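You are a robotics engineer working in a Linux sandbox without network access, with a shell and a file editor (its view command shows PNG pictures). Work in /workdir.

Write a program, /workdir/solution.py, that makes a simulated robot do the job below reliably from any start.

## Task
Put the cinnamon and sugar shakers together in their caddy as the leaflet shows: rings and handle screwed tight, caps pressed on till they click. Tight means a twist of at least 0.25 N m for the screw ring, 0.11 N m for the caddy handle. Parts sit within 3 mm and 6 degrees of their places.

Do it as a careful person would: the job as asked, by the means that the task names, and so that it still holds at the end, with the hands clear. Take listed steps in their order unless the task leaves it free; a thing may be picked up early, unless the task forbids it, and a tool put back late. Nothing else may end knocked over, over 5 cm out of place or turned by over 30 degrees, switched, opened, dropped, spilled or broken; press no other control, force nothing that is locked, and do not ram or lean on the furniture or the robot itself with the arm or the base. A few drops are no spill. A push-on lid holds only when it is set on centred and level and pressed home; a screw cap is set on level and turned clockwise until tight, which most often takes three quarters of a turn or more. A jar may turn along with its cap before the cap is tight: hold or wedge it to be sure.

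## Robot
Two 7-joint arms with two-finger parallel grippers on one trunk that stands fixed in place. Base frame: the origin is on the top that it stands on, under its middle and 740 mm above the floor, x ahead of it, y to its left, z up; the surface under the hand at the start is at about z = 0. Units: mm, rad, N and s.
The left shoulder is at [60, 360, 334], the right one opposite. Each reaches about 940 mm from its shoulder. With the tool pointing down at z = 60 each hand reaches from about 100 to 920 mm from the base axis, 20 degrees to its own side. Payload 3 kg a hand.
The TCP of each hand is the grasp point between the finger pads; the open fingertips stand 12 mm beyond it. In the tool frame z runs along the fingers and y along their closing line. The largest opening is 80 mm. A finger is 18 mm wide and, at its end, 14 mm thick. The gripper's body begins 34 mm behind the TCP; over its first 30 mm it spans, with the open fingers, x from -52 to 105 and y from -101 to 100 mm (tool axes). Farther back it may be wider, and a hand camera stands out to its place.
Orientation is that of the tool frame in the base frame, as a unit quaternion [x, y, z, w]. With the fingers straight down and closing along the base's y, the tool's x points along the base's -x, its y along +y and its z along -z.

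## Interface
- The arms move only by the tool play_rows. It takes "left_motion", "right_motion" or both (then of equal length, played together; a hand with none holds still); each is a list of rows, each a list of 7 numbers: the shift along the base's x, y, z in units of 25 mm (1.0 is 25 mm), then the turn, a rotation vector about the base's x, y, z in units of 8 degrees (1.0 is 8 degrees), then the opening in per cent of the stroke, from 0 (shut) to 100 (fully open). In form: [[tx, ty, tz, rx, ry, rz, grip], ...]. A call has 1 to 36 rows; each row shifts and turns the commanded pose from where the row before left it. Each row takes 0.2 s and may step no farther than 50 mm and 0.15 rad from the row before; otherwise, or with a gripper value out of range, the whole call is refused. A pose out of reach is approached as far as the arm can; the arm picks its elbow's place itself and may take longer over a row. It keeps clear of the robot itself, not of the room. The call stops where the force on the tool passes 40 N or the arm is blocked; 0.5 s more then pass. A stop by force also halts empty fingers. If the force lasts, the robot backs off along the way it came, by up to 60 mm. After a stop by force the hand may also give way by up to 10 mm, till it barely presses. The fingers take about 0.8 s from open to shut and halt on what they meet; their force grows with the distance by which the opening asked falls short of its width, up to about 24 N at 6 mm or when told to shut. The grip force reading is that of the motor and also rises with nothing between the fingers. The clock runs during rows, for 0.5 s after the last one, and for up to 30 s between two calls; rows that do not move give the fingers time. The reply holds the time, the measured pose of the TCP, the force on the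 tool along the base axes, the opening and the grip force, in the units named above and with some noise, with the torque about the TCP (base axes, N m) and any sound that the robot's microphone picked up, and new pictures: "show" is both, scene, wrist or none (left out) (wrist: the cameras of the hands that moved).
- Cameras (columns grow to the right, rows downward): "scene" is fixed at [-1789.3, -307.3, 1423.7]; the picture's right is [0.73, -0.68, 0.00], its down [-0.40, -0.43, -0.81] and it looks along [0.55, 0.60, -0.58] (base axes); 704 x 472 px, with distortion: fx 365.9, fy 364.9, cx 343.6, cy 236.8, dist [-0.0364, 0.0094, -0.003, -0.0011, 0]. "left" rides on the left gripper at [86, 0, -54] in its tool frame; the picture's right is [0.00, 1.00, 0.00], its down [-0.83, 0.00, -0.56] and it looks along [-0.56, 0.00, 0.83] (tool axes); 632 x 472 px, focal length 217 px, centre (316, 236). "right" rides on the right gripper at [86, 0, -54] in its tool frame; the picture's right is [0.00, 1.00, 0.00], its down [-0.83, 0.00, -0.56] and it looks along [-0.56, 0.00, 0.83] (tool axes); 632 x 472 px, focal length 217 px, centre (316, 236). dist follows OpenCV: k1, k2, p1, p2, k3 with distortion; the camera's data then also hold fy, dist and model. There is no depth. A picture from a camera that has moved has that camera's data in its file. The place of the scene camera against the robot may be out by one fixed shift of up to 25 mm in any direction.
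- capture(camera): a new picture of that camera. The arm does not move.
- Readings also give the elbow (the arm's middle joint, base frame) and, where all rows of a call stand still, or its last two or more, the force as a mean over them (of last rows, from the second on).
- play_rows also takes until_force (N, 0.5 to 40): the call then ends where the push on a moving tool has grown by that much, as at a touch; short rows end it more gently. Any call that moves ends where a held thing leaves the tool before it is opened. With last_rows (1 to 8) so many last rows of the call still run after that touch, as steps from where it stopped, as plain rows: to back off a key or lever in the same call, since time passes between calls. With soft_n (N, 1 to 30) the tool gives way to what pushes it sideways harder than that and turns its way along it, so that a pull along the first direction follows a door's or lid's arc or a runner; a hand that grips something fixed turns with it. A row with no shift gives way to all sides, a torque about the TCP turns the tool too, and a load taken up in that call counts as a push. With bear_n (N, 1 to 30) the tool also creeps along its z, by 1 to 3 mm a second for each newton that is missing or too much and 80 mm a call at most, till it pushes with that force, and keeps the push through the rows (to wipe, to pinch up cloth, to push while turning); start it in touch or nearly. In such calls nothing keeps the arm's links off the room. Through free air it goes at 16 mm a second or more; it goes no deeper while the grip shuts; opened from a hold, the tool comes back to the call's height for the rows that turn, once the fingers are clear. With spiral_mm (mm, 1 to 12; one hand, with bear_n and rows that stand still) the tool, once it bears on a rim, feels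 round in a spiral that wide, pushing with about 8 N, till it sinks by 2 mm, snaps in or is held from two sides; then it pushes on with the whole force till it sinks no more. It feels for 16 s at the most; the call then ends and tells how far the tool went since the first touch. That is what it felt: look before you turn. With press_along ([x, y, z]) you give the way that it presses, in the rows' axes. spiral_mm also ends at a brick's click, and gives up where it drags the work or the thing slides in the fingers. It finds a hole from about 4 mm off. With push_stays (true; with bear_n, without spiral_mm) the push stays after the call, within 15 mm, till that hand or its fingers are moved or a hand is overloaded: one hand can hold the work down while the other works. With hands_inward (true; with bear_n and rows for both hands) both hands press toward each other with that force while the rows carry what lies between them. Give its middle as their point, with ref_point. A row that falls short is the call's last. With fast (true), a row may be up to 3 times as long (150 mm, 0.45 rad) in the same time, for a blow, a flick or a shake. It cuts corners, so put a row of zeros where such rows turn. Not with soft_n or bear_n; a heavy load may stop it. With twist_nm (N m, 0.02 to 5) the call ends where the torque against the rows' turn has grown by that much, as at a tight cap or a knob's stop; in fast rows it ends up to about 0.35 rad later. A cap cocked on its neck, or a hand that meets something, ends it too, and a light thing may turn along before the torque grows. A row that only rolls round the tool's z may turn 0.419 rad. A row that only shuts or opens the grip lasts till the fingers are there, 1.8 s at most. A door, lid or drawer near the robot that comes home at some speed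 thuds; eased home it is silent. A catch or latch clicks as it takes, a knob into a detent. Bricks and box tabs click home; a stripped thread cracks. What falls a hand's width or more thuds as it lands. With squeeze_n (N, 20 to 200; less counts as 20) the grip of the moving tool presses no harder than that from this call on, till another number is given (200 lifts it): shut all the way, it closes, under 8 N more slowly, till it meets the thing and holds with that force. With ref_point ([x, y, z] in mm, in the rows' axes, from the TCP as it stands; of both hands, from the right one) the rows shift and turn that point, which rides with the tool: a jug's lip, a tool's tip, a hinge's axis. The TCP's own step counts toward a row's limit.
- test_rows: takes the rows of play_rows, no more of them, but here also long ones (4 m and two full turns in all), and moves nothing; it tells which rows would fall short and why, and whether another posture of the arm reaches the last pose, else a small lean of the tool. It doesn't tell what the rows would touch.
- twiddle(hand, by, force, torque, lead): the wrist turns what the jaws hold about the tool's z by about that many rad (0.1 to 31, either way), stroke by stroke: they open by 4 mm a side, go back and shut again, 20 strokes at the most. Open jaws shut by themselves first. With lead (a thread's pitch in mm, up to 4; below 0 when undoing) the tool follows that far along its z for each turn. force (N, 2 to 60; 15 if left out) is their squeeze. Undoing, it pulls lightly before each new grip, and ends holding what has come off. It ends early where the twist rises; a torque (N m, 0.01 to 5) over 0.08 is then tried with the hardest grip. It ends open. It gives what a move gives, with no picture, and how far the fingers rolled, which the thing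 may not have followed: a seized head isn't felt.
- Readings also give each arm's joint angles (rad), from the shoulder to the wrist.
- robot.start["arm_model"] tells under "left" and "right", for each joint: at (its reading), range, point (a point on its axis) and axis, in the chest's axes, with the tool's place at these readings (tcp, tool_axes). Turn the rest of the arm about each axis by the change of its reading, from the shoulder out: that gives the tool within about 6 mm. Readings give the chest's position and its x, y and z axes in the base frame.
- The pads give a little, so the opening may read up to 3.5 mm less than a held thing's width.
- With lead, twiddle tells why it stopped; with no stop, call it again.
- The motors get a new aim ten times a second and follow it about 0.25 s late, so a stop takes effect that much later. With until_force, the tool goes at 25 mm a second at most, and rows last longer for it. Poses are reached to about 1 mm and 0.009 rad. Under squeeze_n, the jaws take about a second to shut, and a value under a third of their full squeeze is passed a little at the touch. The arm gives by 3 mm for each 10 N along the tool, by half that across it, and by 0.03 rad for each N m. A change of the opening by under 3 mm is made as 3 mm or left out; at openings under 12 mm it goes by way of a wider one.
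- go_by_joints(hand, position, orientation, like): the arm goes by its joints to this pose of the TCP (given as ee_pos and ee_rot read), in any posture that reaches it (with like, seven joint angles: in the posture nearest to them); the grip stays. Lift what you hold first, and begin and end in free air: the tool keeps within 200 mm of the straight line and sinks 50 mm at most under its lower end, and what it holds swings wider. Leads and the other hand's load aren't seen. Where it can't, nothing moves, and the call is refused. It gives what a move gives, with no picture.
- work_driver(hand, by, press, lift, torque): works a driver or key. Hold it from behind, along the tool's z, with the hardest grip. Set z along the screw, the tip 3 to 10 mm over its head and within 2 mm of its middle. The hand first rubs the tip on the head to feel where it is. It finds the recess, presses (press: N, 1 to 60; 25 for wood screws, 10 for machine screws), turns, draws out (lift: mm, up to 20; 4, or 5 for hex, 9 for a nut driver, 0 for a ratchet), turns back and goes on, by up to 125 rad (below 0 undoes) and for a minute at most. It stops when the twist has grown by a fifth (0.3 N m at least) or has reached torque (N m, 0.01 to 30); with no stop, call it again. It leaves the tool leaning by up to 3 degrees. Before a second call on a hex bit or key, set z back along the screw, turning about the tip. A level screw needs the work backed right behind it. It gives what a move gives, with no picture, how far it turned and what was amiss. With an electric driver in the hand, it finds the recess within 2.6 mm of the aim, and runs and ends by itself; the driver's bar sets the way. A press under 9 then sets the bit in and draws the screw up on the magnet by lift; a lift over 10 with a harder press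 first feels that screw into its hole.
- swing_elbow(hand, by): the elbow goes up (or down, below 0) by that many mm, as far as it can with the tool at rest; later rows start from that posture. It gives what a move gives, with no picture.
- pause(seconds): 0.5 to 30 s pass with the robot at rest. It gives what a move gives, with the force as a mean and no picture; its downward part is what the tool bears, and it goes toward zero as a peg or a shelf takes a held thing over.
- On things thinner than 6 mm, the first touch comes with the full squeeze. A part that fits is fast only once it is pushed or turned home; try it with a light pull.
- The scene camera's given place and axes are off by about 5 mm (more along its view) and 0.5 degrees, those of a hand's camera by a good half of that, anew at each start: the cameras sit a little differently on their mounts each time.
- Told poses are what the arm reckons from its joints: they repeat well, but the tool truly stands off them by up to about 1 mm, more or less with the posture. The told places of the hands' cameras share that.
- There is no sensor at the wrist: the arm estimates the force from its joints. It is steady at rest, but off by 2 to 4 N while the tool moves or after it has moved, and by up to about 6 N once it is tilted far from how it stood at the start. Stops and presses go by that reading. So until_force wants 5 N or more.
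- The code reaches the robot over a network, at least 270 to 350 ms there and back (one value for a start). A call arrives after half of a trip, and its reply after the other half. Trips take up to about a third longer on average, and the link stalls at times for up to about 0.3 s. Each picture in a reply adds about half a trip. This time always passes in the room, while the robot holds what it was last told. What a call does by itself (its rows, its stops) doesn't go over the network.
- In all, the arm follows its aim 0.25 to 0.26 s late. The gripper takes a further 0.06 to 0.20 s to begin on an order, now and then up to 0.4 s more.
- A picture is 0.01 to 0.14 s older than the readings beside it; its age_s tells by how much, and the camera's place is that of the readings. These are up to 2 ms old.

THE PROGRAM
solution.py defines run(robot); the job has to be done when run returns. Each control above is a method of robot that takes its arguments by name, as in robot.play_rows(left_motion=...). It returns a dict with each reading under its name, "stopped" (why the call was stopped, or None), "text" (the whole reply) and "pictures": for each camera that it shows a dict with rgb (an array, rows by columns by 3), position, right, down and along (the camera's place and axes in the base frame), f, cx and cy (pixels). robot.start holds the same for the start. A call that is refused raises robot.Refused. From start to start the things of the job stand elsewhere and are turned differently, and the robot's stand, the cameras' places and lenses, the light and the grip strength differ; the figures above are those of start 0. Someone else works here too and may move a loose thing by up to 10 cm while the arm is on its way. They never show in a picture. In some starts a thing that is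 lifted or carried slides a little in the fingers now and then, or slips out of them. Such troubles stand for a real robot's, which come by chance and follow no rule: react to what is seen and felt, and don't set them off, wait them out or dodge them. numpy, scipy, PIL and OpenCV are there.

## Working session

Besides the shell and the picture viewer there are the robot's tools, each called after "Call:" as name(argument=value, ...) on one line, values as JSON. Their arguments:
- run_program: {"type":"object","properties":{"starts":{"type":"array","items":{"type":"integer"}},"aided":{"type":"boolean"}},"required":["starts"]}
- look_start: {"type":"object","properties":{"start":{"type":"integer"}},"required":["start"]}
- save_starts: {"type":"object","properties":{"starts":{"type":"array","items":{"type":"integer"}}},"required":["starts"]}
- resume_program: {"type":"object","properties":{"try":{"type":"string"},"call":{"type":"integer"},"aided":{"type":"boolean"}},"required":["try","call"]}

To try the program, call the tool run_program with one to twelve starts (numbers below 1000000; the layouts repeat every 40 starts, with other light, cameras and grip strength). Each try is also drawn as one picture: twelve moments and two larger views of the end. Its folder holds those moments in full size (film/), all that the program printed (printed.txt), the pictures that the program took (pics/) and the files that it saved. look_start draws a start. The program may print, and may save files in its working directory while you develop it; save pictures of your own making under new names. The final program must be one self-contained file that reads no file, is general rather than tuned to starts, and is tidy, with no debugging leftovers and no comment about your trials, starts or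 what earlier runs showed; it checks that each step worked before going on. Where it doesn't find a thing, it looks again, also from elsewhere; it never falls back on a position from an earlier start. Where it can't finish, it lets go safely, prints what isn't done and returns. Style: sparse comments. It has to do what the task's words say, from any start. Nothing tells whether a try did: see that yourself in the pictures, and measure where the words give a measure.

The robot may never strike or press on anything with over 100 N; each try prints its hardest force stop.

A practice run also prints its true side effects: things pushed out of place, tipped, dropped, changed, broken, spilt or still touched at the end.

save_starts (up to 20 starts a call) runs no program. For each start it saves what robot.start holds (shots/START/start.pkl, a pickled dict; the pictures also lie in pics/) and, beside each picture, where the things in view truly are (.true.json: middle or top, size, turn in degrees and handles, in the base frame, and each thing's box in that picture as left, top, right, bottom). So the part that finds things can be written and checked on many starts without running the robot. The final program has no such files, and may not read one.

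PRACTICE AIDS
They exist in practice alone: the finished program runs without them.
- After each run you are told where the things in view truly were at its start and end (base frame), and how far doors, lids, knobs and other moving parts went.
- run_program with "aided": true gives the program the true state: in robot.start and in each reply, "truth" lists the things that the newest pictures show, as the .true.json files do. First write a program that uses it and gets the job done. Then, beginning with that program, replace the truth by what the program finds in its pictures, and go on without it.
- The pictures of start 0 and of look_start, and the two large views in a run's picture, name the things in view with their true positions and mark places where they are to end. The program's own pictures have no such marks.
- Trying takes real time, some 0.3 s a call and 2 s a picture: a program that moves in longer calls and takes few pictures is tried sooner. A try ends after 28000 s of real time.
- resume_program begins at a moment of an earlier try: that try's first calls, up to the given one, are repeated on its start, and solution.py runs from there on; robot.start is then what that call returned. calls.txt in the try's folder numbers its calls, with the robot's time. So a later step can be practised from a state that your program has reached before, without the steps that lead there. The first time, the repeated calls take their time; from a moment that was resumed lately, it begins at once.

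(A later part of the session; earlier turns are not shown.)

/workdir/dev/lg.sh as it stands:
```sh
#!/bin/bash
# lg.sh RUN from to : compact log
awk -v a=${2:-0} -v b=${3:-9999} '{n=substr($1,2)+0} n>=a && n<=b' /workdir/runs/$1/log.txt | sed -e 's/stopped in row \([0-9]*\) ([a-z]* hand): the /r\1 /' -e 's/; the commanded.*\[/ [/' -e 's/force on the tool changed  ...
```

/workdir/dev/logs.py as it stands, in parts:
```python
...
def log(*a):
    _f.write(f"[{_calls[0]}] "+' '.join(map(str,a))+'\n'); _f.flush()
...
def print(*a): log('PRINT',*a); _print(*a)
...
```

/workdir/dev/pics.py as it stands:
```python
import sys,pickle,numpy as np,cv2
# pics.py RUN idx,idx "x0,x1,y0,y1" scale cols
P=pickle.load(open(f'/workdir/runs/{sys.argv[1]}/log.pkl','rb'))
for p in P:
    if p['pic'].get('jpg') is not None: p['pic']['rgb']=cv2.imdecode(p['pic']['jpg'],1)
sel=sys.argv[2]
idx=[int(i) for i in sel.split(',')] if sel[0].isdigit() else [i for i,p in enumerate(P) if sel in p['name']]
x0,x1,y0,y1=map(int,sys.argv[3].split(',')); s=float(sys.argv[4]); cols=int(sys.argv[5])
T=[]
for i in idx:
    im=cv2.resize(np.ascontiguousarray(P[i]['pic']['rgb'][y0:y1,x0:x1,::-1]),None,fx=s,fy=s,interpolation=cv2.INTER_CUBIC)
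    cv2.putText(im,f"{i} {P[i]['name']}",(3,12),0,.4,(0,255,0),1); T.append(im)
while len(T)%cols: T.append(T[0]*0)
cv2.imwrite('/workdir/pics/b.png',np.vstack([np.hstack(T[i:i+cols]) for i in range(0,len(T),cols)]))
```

```bash
cd /workdir && dev/lg.sh 029_start3 0 480 150 | grep -v "pinpoint?\|TAKE_STANCE\|play_rows.*touch\|found \|stroke" | head -170
```

```text
[54] OVERLOOK [ 442.34 -145.31 0. ] [3.04 2.6 3.47]
[59] label 1 0.56 0.01
[59] OVERLOOK [ 203.61 -120.62 0. ] [-0.1 -0.54 0.33]
[64] label -1 0.53 1.5
[64] labels -1.0675384453903556
[64] mounts [array([1.14, 1.91, 6.85, 0.12, 0.21, 0.12]), array([-0.43, -0.16, -5.07, 0.23, 0.15, -0.24])] leaflets [[635.98, -201.3, 0.12], [665.0, -
[64] BRING caddy [ 340. -120. 0.] 
[69] GRASP caddy left:[ 323. -133. 24.] y-186 t0
[70] pinpoint caddy 0.74 [ 322.44 -132.66 0. ]
[70] true caddy [ 323. -133. 0.] err [-0.6 0.3 0. ] tilt 0 dyaw 0
[73] DELIVER caddy [ 340. -120. 0.] left:[ 340. -120. 24.] y-190 t0 
[77] touch -0.001552719947547132
[80] pinpoint caddy 0.69 [ 340.06 -120.05 0. ]
[80] true caddy [ 340. -120. 0.] err [ 0.1 -0. 0. ] tilt 0 dyaw 0
[80] BRING cinnamon shaker caddy
[85] GRASP cinnamon shaker left:[ 241. -383. 64.] y29 t45
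[86] pinpoint cinnamon shaker 0.83 [ 241.04 -381.29 0. ]
[86] true cinnamon shaker [ 241. -382. 0.] err [0. 0.7 0. ] tilt 0 dyaw 0
[89] DELIVER cinnamon shaker caddy [347.82 -75.72 8. ] left:[348. -76. 72.] y-57 t45 
[92] load cinnamon shaker 0.62 [-0. -2.6]
[92] pinpoint caddy 0.78 [ 340.76 -121.21 0. ]
[92] OFF cinnamon shaker [ 393. -145. 110.] err [ 0.5 -0.4 -3.8] tilt 0 dyaw 0
[94] touch -3.710954929009503
[97] pinpoint cinnamon shaker 0.86 [348.1 -77.53 8. ]
[97] true cinnamon shaker [348. -77. 8.] err [ 0.1 -0.5 0. ] tilt 0 dyaw 0
[97] BRING sugar shaker caddy
[102] GRASP sugar shaker left:[506. 128. 60.] y-28 t0
[103] pinpoint sugar shaker 0.72 [506.33 127.4 0. ]
[103] true sugar shaker [506. 127. 0.] err [0.3 0.4 0. ] tilt 0 dyaw 0
[106] DELIVER sugar shaker caddy [ 333.02 -165.54 8. ] left:[ 333. -166. 68.] y-63 t0 
[109] load sugar shaker 0.56 [0.06 0.64]
[109] pinpoint caddy 0.75 [ 340.16 -120.5 0. ]
[109] true sugar shaker [ 333. -166. 108.] err [-0.1 0.1 0.4] tilt 0 dyaw 0
[111] touch 0.9409065766670608
[114] pinpoint sugar shaker 0.73 [ 332.19 -164.36 8. ]
[114] true sugar shaker [ 332. -165. 8.] err [0.2 0.6 0. ] tilt 0 dyaw 0
[114] BRING gold sieve cinnamon shaker
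[119] GRASP gold sieve left:[313. 44. 21.] y-51 t0
[120] pinpoint gold sieve 0.75 [313.61 43.94 0. ]
[120] true gold sieve [314. 44. 0.] err [-0.4 -0.1 0. ] tilt 0 dyaw 0
[123] DELIVER gold sieve cinnamon shaker [348. -76.91 84. ] left:[348. -77. 105.] y-57 t0 
[126] load gold sieve 0.71 [-0.52 0.56]
[126] pinpoint cinnamon shaker 0.76 [347.8 -77.48 8. ]
[126] true gold sieve [348. -76. 159.] err [-0.4 -0.5 0.1] tilt 0 dyaw 0
[128] touch 0.35676544942231203
[131] pinpoint gold sieve 0.75 [348.17 -77.75 84. ]
[131] true gold sieve [348. -78. 84.] err [0.2 0.3 0. ] tilt 0 dyaw 0
[131] BRING silver sieve sugar shaker
[134] TEST left hand would fall short: row 1, 2, 3 (row 1: the arm would meet the other arm; short by 124.0 mm and 0.0 rad; another posture of the arm
[138] GRASP silver sieve left:[ 334. -378. 21.] y-265 t15
[139] pinpoint silver sieve 0.66 [ 334.01 -377.86 0. ]
[139] true silver sieve [ 334. -378. 0.] err [0. 0.1 0. ] tilt 0 dyaw 0
[142] DELIVER silver sieve sugar shaker [ 332.19 -164.36 84. ] left:[ 332. -164. 105.] y-228 t15 
[145] load silver sieve 0.71 [-1.06 0.62]
[145] pinpoint sugar shaker 0.72 [ 332.05 -164.63 8. ]
[145] true silver sieve [ 319. -150. 158.] err [0.8 0.4 1.1] tilt 1 dyaw 0
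[147] touch 0.6262896896229648
[150] pinpoint silver sieve 0.66 [ 331.77 -164.02 84. ]
[150] true silver sieve [ 332. -164. 84.] err [-0.2 -0. 0. ] tilt 0 dyaw 0
[150] BRING first ring gold sieve
[155] GRASP first ring left:[141. 18. 14.] y-137 t0
[156] pinpoint first ring 0.7 [141.13 18.25 0. ]
[156] true first ring [141. 18. 0.] err [0.1 0.2 0. ] tilt 0 dyaw 0
[159] DELIVER first ring gold sieve [348.17 -77.75 83. ] left:[348. -78. 98.] y-117 t0 
[160] play_rows left [141.0, 18.3, 54.6] [0.9, 0.2, 0.4] r4 held thing left the tool []
[160] PRINT Trying again with the first ring: it slipped out of the fingers
[160] RECOVER
[162] OVERLOOK [141.15 18.4 0. ]
[167] FOLLOW first ring
[172] GRASP first ring left:[143. 12. 14.] y-137 t0
[173] pinpoint first ring 0.72 [143.3 12.01 0. ]
[173] true first ring [143. 12. 0.] err [0.3 0. 0. ] tilt 0 dyaw 0
[176] DELIVER first ring gold sieve [348.17 -77.75 83. ] left:[348. -78. 98.] y-117 t0 
[179] load first ring 0.68 [0.51 0.55]
[179] pinpoint gold sieve 0.7 [348.3 -78.04 84. ]
[179] true first ring [348. -78. 158.] err [ 0.1 -0.6 0.3] tilt 0 dyaw 0
[181] touch 7.345257280305006
[182] touch 7.345257280305006
[183] play_rows left [346.8, -78.2, 97.1] [0.6, -0.2, 1.4] stopped in row 3 (left hand): it sank and bears again, or is held from two sides []
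[183] SPIRAL ["left joints allow a turn about the tool's z of: [3.316, -3.84]", 'the left tool went since the first touch: [-2.0, 0.2, -6.9]', 'stoppe
[183] felt [-1.76 -0.68 0.35]
[186] pinpoint first ring 0.72 [346.23 -76.04 83. ]
[186] true first ring [346. -76. 83.] err [ 0.2 -0. 0. ] tilt 0 dyaw 0
[186] RUN_DOWN first ring
[191] pinpoint first ring 0.72 [346.07 -75.82 83. ]
[191] true first ring [346. -76. 83.] err [0.1 0.2 0. ] tilt 0 dyaw 0
[220] pinpoint first ring 0.66 [346.84 -75.38 78.5 ]
[220] true first ring [346. -76. 79.] err [ 0.8 0.6 -0.5] tilt 0 dyaw 0
[220] BRING second ring silver sieve
[225] GRASP second ring left:[ 216. -227. 14.] y-105 t0
[226] pinpoint second ring 0.78 [ 215.85 -227.24 0. ]
[226] true second ring [ 216. -227. 0.] err [-0.1 -0.2 0. ] tilt 0 dyaw 0
[229] DELIVER second ring silver sieve [ 331.77 -164.02 83. ] left:[ 332. -164. 98.] y-93 t0 
[232] load second ring 0.7 [-0.02 0.52]
[232] pinpoint silver sieve 0.7 [ 331.9 -163.87 84. ]
[232] true second ring [ 332. -164. 158.] err [-0.2 0.2 0.4] tilt 0 dyaw 0
[234] touch 0.5199253589725004
[237] pinpoint second ring 0.65 [ 332.14 -163.63 83. ]
[237] true second ring [ 332. -164. 83.] err [0.1 0.4 0. ] tilt 0 dyaw 0
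[237] RUN_DOWN second ring
[242] pinpoint second ring 0.67 [ 331.69 -163.69 83. ]
[242] true second ring [ 332. -164. 83.] err [-0.3 0.3 0. ] tilt 0 dyaw 0
[279] pinpoint second ring 0.62 [ 332.76 -163.97 78.5 ]
[279] true second ring [ 332. -164. 79.] err [ 0.8 0. -0.5] tilt 0 dyaw 0
[279] TIGHTEN first ring
[293] play_rows right [347.9, -75.4, 96.9] [1.7, -0.4, 1.3] r9 torque grew by the amount asked []
[293] turn 7.9 [0.01 0.03] True
[294] more [0.38 0.32]
[295] more [0.63 0.58]
[296] released [0.56 0.45]
[302] TIGHTEN second ring
[316] play_rows right [332.2, -164.2, 95.9] [3.2, -0.4, 0.1] r5 torque grew by the amount asked []
[316] turn 4.5 [-0.15 -0.07] True
[317] more [0.12 0.27]
[318] more [0.32 0.53]
[319] more [0.39 0.57]
[320] more [0.45 0.64]
[321] more [0.42 0.6 ]
[322] more [0.41 0.6 ]
[323] more [0.33 0.5 ]
[324] more [0.33 0.53]
[325] more [0.29 0.54]
[326] released [0.36 0.31]
[329] play_rows right [332.7, -164.0, 96.1] [2.5, -1.1, 1.5] r4 torque grew by the amount asked []
[329] turn 0.7 [ 0.04 -0.05] True
[330] more [0.18 0.14]
[331] more [0.48 0.41]
[332] more [0.36 0.38]
[333] more [0.41 0.45]
[334] more [0.43 0.48]
[335] more [0.47 0.52]
[336] more [0.59 0.63]
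[337] released [0.79 0.62]
[343] BRING brown cap first ring
[348] GRASP brown cap left:[ 230. -113. 14.] y-40 t0
[349] pinpoint brown cap 0.79 [ 229.85 -112.13 0. ]
[349] true brown cap [ 230. -112. 0.] err [-0.1 -0.1 0. ] tilt 0 dyaw 0
[352] DELIVER brown cap first ring [346.84 -75.38 96. ] left:[347. -75. 110.] y-27 t0 
[355] load brown cap 0.58 [ 1.05 -0.13]
[355] pinpoint first ring 0.71 [344.84 -74.82 78.5 ]
[355] true brown cap [346. -76. 171.] err [ 1. 0.3 -0.3] tilt 0 dyaw 0
[357] touch 0.17063340737675503
[360] pinpoint brown cap 0.7 [345.22 -75.6 96. ]
[360] true brown cap [345. -76. 96.] err [0.2 0.4 0. ] tilt 0 dyaw 0
[360] PRESS brown cap
[365] pinpoint brown cap 0.63 [345.45 -75.98 96. ]
[365] true brown cap [345. -76. 96.] err [0.4 0. 0. ] tilt 0 dyaw 0
[369] press [345.8 -76.8 123.9] [-1. 1.9 14.2] [False, False]
[370] press [345.9 -77.3 123.7] [-1.3 2.1 18.4] [False, False]
[371] play_rows left [346.1, -77.5, 123.1] [-3.3, 5.0, 24.7] ['heard: snap']
[371] press [346.1 -77.5 123.1] [-3.3 5. 24.7] [True, False]
[374] pinpoint brown cap 0.63 [345.59 -76.14 96. ]
[374] true brown cap [346. -76. 95.] err [-0.4 -0.1 1. ] tilt 0 dyaw 0
[374] BRING white cap second ring
[382] GRASP white cap right:[131. 237. 17.] y-22 t45
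[383] pinpoint white cap 0.82 [130.37 236.39 0. ]
[383] true white cap [131. 237. 0.] err [-0.6 -0.6 0. ] tilt 0 dyaw 0
[386] DELIVER white cap second ring [ 332.76 -163.97 96. ] right:[ 333. -164. 113.] y-9 t45 
[388] play_rows right [276.9, 63.4, 177.5] [2.3, -0.3, 0.3] r15 held thing left the tool ['heard: thud']
[388] PRINT Trying again with the white cap: it slipped out of the fingers
[388] RECOVER
[390] OVERLOOK [277.24 63.37 0. ]
[395] FOLLOW white cap
[403] GRASP white cap left:[342. 62. 14.] y-107 t0
[404] pinpoint white cap 0.65 [341.55 61.86 0. ]
[404] OFF white cap [342. 62. 0.] err [-0.4 -0.1 0. ] tilt 180 dyaw 0
[407] DELIVER white cap second ring [ 332.76 -163.97 96. ] left:[ 333. -164. 110.] y-123 t0 
[410] load white cap 0.66 [0.5 0.46]
[410] pinpoint second ring 0.71 [ 332.03 -164.03 78.5 ]
[410] OFF white cap [ 333. -163. 171.] err [-0.7 -1.1 0.6] tilt 180 dyaw 0
```

View /workdir/runs/029_start0/film.png

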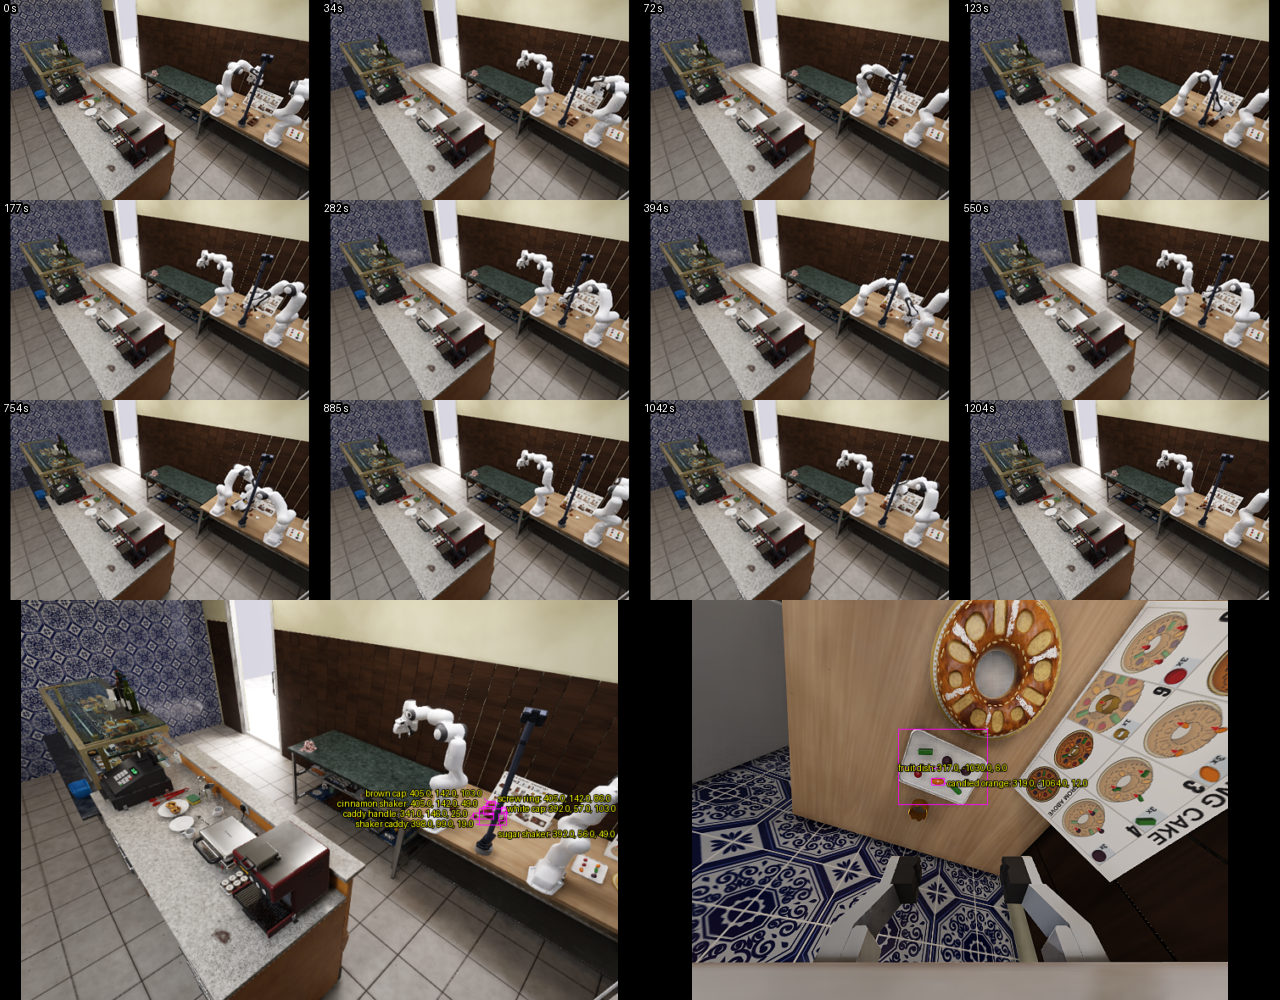

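```bash
cd /workdir && dev/lg.sh 029_start0 0 680 170 | grep -v "pinpoint\|TAKE_STANCE\|play_rows.*touch\|found \|stroke\|\] true\|\] more\|\] load\|\] touch -\?0" | head -120
```

```text
[54] label 1 0.33 1.39
[54] label 1 0.44 1.67
[54] label 1 0.25 1.55
[54] label 1 0.52 0.51
[54] label -1 0.26 -0.07
[54] label -1 0.4 -0.01
[54] labels 2.199685002325401
[54] mounts [array([-1.2 , 1.95, -0.64, 0.12, -0.12, 0.07]), array([ 0.6 , -0.59, 0.81, 0.33, -0.03, -0.02])] leaflets [[618.67, -21.56, -0.07], [667.0, -784.0, 0.0]]
[54] BRING caddy [400. 100. 0.] 
[59] GRASP caddy left:[160. -84. 24.] y-97 t15
[60] FOLLOW caddy
[60] OFF caddy [ 120. -155. 0.] err [ 7.9 12.9 0. ] tilt 0 dyaw 0
[65] GRASP caddy left:[ 128. -142. 24.] y-100 t0
[66] FOLLOW caddy
[71] GRASP caddy left:[ 114. -167. 24.] y-99 t0
[75] DELIVER caddy [400. 100. 0.] left:[400. 100. 24.] y-10 t0 
[82] BRING cinnamon shaker caddy
[90] GRASP cinnamon shaker right:[208. 18. 60.] y54 t0
[94] DELIVER cinnamon shaker caddy [408.04 144.36 8. ] right:[408. 144. 68.] y40 t0 
[97] OFF cinnamon shaker [408. 145. 85.] err [ 0.1 -0.9 22.4] tilt 1 dyaw 0
[99] touch 22.20056351603951
[100] touch 22.20056351603951
[101] SPIRAL ["right joints allow a turn about the tool's z of: [2.443, -4.538]", 'the right tool went since the first touch: [1.4, -3.4, -0.1]']
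[101] felt [ 1.27 -3.06 21.9 ]
[103] OFF cinnamon shaker [405. 143. 81.] err [ 0.1 -0.1 24.2] tilt 1 dyaw 0
[105] touch 23.10108834882874
[106] touch 23.10108834882874
[107] SPIRAL ["right joints allow a turn about the tool's z of: [2.269, -4.538]", 'the right tool went since the first touch: [-0.2, -0.2, 0.1]']
[107] felt [ 0.03 0.37 23.2 ]
[109] OFF cinnamon shaker [405. 145. 82.] err [ 0.1 0. 24.1] tilt 0 dyaw 0
[110] play_rows right [406.4, 144.8, 107.8] [-1.6, -0.3, 0.2] r7 force on the tool passed its limit at 40 N (the readings are from after the []
[110] PRINT Trying again with the cinnamon shaker: r7 force on the tool passed its limit at 40 N (the readings are from after the stop); the commanded pose is now the mea
[110] RECOVER
[110] PUT_BACK 
[113] touch 23.4753074315081
[114] touch 23.4753074315081
[121] GRASP cinnamon shaker right:[208. 18. 60.] y54 t0
[125] DELIVER cinnamon shaker caddy [407.13 144.62 8. ] right:[407. 145. 68.] y40 t0 
[133] BRING sugar shaker caddy
[138] GRASP sugar shaker right:[239. 213. 60.] y133 t0
[142] DELIVER sugar shaker caddy [391.73 55.31 8. ] right:[392. 55. 68.] y111 t0 
[144] play_rows right [270.1, 190.4, 99.7] [0.8, 3.5, 0.4] r4 held thing left the tool []
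[144] PRINT Trying again with the sugar shaker: it slipped out of the fingers
[144] RECOVER
[146] OVERLOOK [270.19 190.3 0. ]
[151] FOLLOW sugar shaker
[154] TEST right hand would fall short: row 1, 2, 3 (row 1: the arm would meet the other arm; short by 94.0 mm and 0.0 rad; another posture of the arm reaches the last po
[158] GRASP sugar shaker right:[231. 246. 60.] y284 t15
[162] DELIVER sugar shaker caddy [391.73 55.31 8. ] right:[392. 55. 68.] y231 t15 
[167] touch 1.1877170145914278
[170] BRING gold sieve cinnamon shaker
[175] GRASP gold sieve right:[390. 230. 21.] y61 t0
[179] DELIVER gold sieve cinnamon shaker [404.95 143.46 84. ] right:[405. 143. 105.] y56 t0 
[187] BRING silver sieve sugar shaker
[195] GRASP silver sieve left:[ 240. -250. 21.] y1 t15
[199] PRINT Trying again with the silver sieve: the jaws missed the silver sieve
[199] RECOVER
[206] GRASP silver sieve left:[ 240. -251. 21.] y1 t15
[210] PRINT Trying again with the silver sieve: the jaws missed the silver sieve
[210] RECOVER
[217] GRASP silver sieve left:[ 241. -250. 21.] y2 t15
[221] PRINT Trying again with the silver sieve: the jaws missed the silver sieve
[221] RECOVER
[228] GRASP silver sieve left:[ 241. -244. 21.] y-193 t0
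[232] DELIVER silver sieve sugar shaker [392.22 56.08 84. ] left:[392. 56. 105.] y-162 t0 
[240] BRING first ring gold sieve
[248] GRASP first ring right:[ 385. -142. 14.] y34 t0
[252] DELIVER first ring gold sieve [404.6 144.35 83. ] right:[405. 144. 98.] y56 t0 
[260] RUN_DOWN first ring
[294] BRING second ring silver sieve
[299] GRASP second ring right:[305. 104. 14.] y17 t0
[303] DELIVER second ring silver sieve [391.91 54.96 83. ] right:[392. 55. 98.] y36 t0 
[304] play_rows right [304.7, 103.7, 51.4] [0.5, 0.8, 0.4] r4 held thing left the tool []
[304] PRINT Trying again with the second ring: it slipped out of the fingers
[304] RECOVER
[306] OVERLOOK [304.04 103.51 0. ]
[311] FOLLOW second ring
[316] GRASP second ring right:[303. 103. 14.] y17 t0
[320] DELIVER second ring silver sieve [391.91 54.96 83. ] right:[392. 55. 98.] y36 t0 
[328] RUN_DOWN second ring
[362] TIGHTEN first ring
[365] TEST right hand would fall short: row 1, 2, 3 (row 1: the arm would meet the other arm; short by 124.0 mm and 0.0 rad; another posture of the arm reaches the last p
[378] play_rows left [404.4, 143.3, 95.9] [-0.4, -0.4, 1.2] r5 torque grew by the amount asked []
[378] turn 3.3 [-0.01 0.04] True
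[389] released [0.25 0.19]
[392] play_rows left [403.6, 142.9, 95.9] [1.4, 0.5, 0.4] r3 torque grew by the amount asked []
[392] turn 1.1 [-0.19 0.01] True
[405] released [0.42 0.38]
[411] TIGHTEN second ring
[425] play_rows left [392.6, 56.3, 96.2] [1.4, -1.0, 0.1] r5 torque grew by the amount asked []
[425] turn 3.5 [0.05 0.02] True
[428] released [0.45 0.48]
[434] BRING brown cap first ring
[439] GRASP brown cap right:[303. -8. 14.] y40 t0
[443] DELIVER brown cap first ring [404.36 143.51 96. ] right:[404. 144. 110.] y41 t0 
[444] play_rows right [302.3, -8.5, 54.5] [1.6, 1.7, 0.9] r4 held thing left the tool []
[444] PRINT Trying again with the brown cap: it slipped out of the fingers
[444] RECOVER
[446] OVERLOOK [301.95 -8.83 0. ]
[454] FOLLOW brown cap
[462] GRASP brown cap right:[304. -9. 14.] y40 t0
[466] DELIVER brown cap first ring [404.36 143.51 96. ] right:[404. 144. 110.] y41 t0 
[474] PRESS brown cap
[483] press [404.9 143.3 123.8] [-1.9 1.3 12.7] [False, False]
[484] play_rows right [405.3, 143.5, 123.0] [-2.3, -0.6, 16.3] ['heard: snap']
[484] press [405.3 143.5 123. ] [-2.3 -0.6 16.3] [False, True]
[487] BRING white cap second ring
[495] GRASP white cap left:[297. -94. 14.] y-62 t0
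[499] DELIVER white cap second ring [392. 55.63 96. ] left:[392. 56. 110.] y-42 t0 
[507] PRESS white cap
[516] press [392.7 56.7 124. ] [-1.6 1.8 13.2] [False, False]
[517] play_rows left [392.9, 56.4, 123.0] [-2.7, 1.8, 19.4] ['heard: snap']
[517] press [392.9 56.4 123. ] [-2.7 1.8 19.4] [True, False]
[520] BRING handle caddy
[528] GRASP handle right:[270. 358. 136.] y-16 t30
[532] DELIVER handle caddy [399.33 99.41 30. ] right:[399. 99. 161.] y-51 t30 
[537] touch 7.999428118692464
[538] touch 7.999428118692464
[539] SPIRAL ["right joints allow a turn about the tool's z of: [1.047, -5.934]", 'the right tool went since the first touch: [0.4, -0.5, -2.4]', 'stops so far: 1, the ha
[539] felt [ 1.2 -0.96 5.6 ]
```

```bash
cd /workdir && dev/lg.sh 029_start0 59 72 170; dev/lg.sh 029_start0 95 98 170;  dev/lg.sh 029_start0 195 199 170; dev/lg.sh 029_start0 378 405 170 | grep more | cut -c6-30 | paste -s; dev/lg.sh 029_start0 528 700 200 | grep -v "TAKE_ST\|pinpoint?\|found" | head -50; sed -n '197,200p' runs/029_start0/calls.txt | cut -c1-200; cd dev; python3 - <<'E'
import pickle
P=pickle.load(open('/workdir/runs/029_start0/log.pkl','rb'))
print([(i,p['call'],p['name'][:14]) for i,p in enumerate(P) if p['call'] in(60,66,72,97,196) or p['call']>527][:16])
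E
```

```text
[59] GRASP caddy left:[160. -84. 24.] y-97 t15
[60] pinpoint? caddy [160.46 -84.03 0. ]
[60] pinpoint caddy 0.22 [152.76 -69.62 0. ]
[60] FOLLOW caddy
[60] found [ 127.86 -142.1 0. ] 0.72
[60] OFF caddy [ 120. -155. 0.] err [ 7.9 12.9 0. ] tilt 0 dyaw 0
[60] TAKE_STANCE left:[ 128. -142. 24.] y-280 t0 
[60] TAKE_STANCE left:[ 128. -142. 24.] y-280 t15 
[60] TAKE_STANCE left:[ 128. -142. 24.] y-100 t0 
[65] GRASP caddy left:[ 128. -142. 24.] y-100 t0
[66] pinpoint? caddy [ 127.86 -142.1 0. ]
[66] pinpoint caddy 0.39 [ 116.35 -154.82 0. ]
[66] FOLLOW caddy
[66] found [ 113.94 -166.67 0. ] 0.67
[66] true caddy [ 114. -167. 0.] err [-0.1 0.3 0. ] tilt 0 dyaw 0
[66] TAKE_STANCE left:[ 114. -167. 24.] y-99 t0 
[71] GRASP caddy left:[ 114. -167. 24.] y-99 t0
[72] pinpoint? caddy [ 113.94 -166.67 0. ]
[72] pinpoint caddy 0.63 [ 114.1 -166.57 0. ]
[72] true caddy [ 114. -167. 0.] err [0.1 0.4 0. ] tilt 0 dyaw 0
[97] load cinnamon shaker 0.42 [0.01 1.09]
[97] pinpoint? caddy [400.46 100. 0. ]
[97] pinpoint caddy 0.64 [400.27 99.51 0. ]
[97] OFF cinnamon shaker [408. 145. 85.] err [ 0.1 -0.9 22.4] tilt 1 dyaw 0
[195] GRASP silver sieve left:[ 240. -250. 21.] y1 t15
[196] pinpoint? silver sieve [ 239.66 -250.42 0. ]
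[196] pinpoint silver sieve 0.65 [ 239.52 -250.65 0. ]
[196] true silver sieve [ 239. -251. 0.] err [0.5 0.4 0. ] tilt 0 dyaw 0
[199] PRINT Trying again with the silver sieve: the jaws missed the silver sieve
[199] RECOVER
 more [0.32 0.3 ]	 more [0.52 0.46]	 more [0.52 0.45]	 more [0.48 0.33]	 more [0.45 0.35]	 more [0.44 0.36]	 more [0.42 0.21]	 more [0.39 0.29]	 more [0.36 0.25]	 more [0.27 0.08]	 more [0. 0.26]	 more [0.2 0.43]	 more [0.22 0.43]	 more [0.2 0.36]	 more [0.42 0.46]	 more [0.48 0.44]	 more [0.47 0.52]	 more [0.45 0.54]	 more [0.4 0.54]	 more [0.41 0.62]	 more [0.41 0.63]	 more [0.37 0.59]
[528] GRASP handle right:[270. 358. 136.] y-16 t30
[529] pinpoint handle 0.74 [269.31 357.36 5. ]
[529] true handle [269. 357. 5.] err [0.3 0.4 0. ] tilt 0 dyaw 0
[532] DELIVER handle caddy [399.33 99.41 30. ] right:[399. 99. 161.] y-51 t30 
[535] load handle 0.31 [ 0.04 -0.45]
[535] pinpoint caddy 0.7 [399.52 98.88 0. ]
[535] true handle [435. 54. 130.] err [ 0.2 -0.6 -0.4] tilt 0 dyaw 0
[537] play_rows right [399.7, 98.8, 169.3] [-1.7, 1.5, 1.8] r9 touch []
[537] touch 7.999428118692464
[538] play_rows right [400.0, 98.9, 169.3] [-0.9, 1.8, 0.3] r3 touch []
[538] touch 7.999428118692464
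[539] SPIRAL ["right joints allow a turn about the tool's z of: [1.047, -5.934]", 'the right tool went since the first touch: [0.4, -0.5, -2.4]', 'stops so far: 1, the hardest at 40 N']
[539] felt [ 1.2 -0.96 5.6 ]
[541] load handle 0.33 [0. 0.99]
[541] pinpoint caddy 0.73 [399.35 98.8 0. ]
[541] true handle [435. 53. 128.] err [-0.1 -0.9 -2.1] tilt 0 dyaw 0
[543] play_rows right [399.6, 99.2, 166.9] [-1.2, 0.7, 0.2] r11 touch []
[543] touch 5.599428118692458
[544] play_rows right [399.5, 98.9, 166.9] [-0.3, 2.3, 2.2] r4 touch []
[544] touch 5.599428118692458
[545] play_rows right [399.7, 98.2, 156.6] [-1.5, 3.5, 3.6] stopped in row 3 (right hand): it sank and bears again, or is held from two sides []
[545] SPIRAL ["right joints allow a turn about the tool's z of: [1.047, -5.934]", 'the right tool went since the first touch: [-0.2, -0.8, -10.2]', 'stops so far: 1, the hardest at 40 N', 'stopped in 
[545] felt [ 0.58 -0.88 -4.7 ]
[547] load handle 0.33 [0.07 0.07]
[547] pinpoint caddy 0.72 [399.23 98.55 0. ]
[547] OFF handle [434. 56. 134.] err [ 1.7 -2.6 -4.4] tilt 1 dyaw 0
[549] play_rows right [399.3, 98.7, 164.7] [-1.9, 2.0, 0.8] r12 touch []
[549] touch 3.399428118692441
[552] pinpoint handle 0.23 [400.95 104.76 30. ]
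[552] FOLLOW caddy
[552] pinpoint caddy 0.68 [399.46 98.64 0. ]
[552] OFF handle [341. 146. -6.] err [ 58.4 -47.1 36. ] tilt 100 dyaw 0
[557] GRASP handle right:[399. 99. 161.] y39 t0
[558] pinpoint handle 0.2 [392.93 91.29 30. ]
[558] FOLLOW caddy
[558] pinpoint caddy 0.55 [399.02 98.55 0. ]
[558] OFF handle [341. 146. -6.] err [ 57.9 -47.2 36. ] tilt 100 dyaw 0
[563] GRASP handle right:[399. 99. 161.] y39 t0
[564] pinpoint handle 0.18 [392.69 91.27 30. ]
[564] FOLLOW caddy
[564] pinpoint caddy 0.56 [398.93 98.44 0. ]
[564] OFF handle [341. 146. -6.] err [ 57.9 -47.3 36. ] tilt 100 dyaw 0
[569] GRASP handle right:[399. 99. 161.] y39 t0
[570] pinpoint handle 0.2 [393. 90.98 30. ]
[570] FOLLOW caddy
[570] pinpoint caddy 0.55 [399.04 98.56 0. ]
[570] OFF handle [341. 146. -6.] err [ 58. -47.2 36. ] tilt 100 dyaw 0
[575] GRASP handle right:[399. 99. 161.] y39 t0
[576] pinpoint handle 0.19 [392.06 89.72 30. ]
[576] FOLLOW caddy
197 391.7 s play_rows
198 394.4 s play_rows
199 396.1 s play_rows
200 397.5 s play_rows
[(18, 60, 'spot caddy'), (19, 66, 'spot caddy'), (20, 72, 'spot caddy'), (23, 97, 'inspect cinnam'), (37, 196, 'spot silver si'), (67, 529, 'spot handle'), (68, 535, 'inspect handle'), (69, 541, 'inspect handle'), (70, 547, 'inspect handle'), (71, 552, 'spot handle'), (72, 558, 'spot handle'), (73, 564, 'spot handle'), (74, 570, 'spot handle'), (75, 576, 'spot handle'), (76, 582, 'spot handle'), (77, 588, 'spot handle')]
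```

```bash
cd /workdir/dev && python3 pics.py 029_start0 23,68,71,72 166,466,100,420 1.5 4 && cp ../pics/b.png ../pics/b1.png && python3 - <<'E'
import pickle
P=pickle.load(open('/workdir/runs/029_start3/log.pkl','rb'))
print([(i,p['call'],p['name'][:14]) for i,p in enumerate(P) if 390<p['call']<440])
E
python3 pics.py 029_start3 53,54,55,56 166,466,100,420 1.5 4; python3 -c "
import cv2,numpy as np
cv2.imwrite('/workdir/pics/b.png',np.vstack([cv2.imread('/workdir/pics/b1.png'),cv2.imread('/workdir/pics/b.png')]))"
```

```text
[(52, 395, 'overlook'), (53, 404, 'spot white cap'), (54, 410, 'inspect white '), (55, 416, 'inspect white '), (56, 422, 'inspect white '), (57, 438, 'spot white cap')]
```

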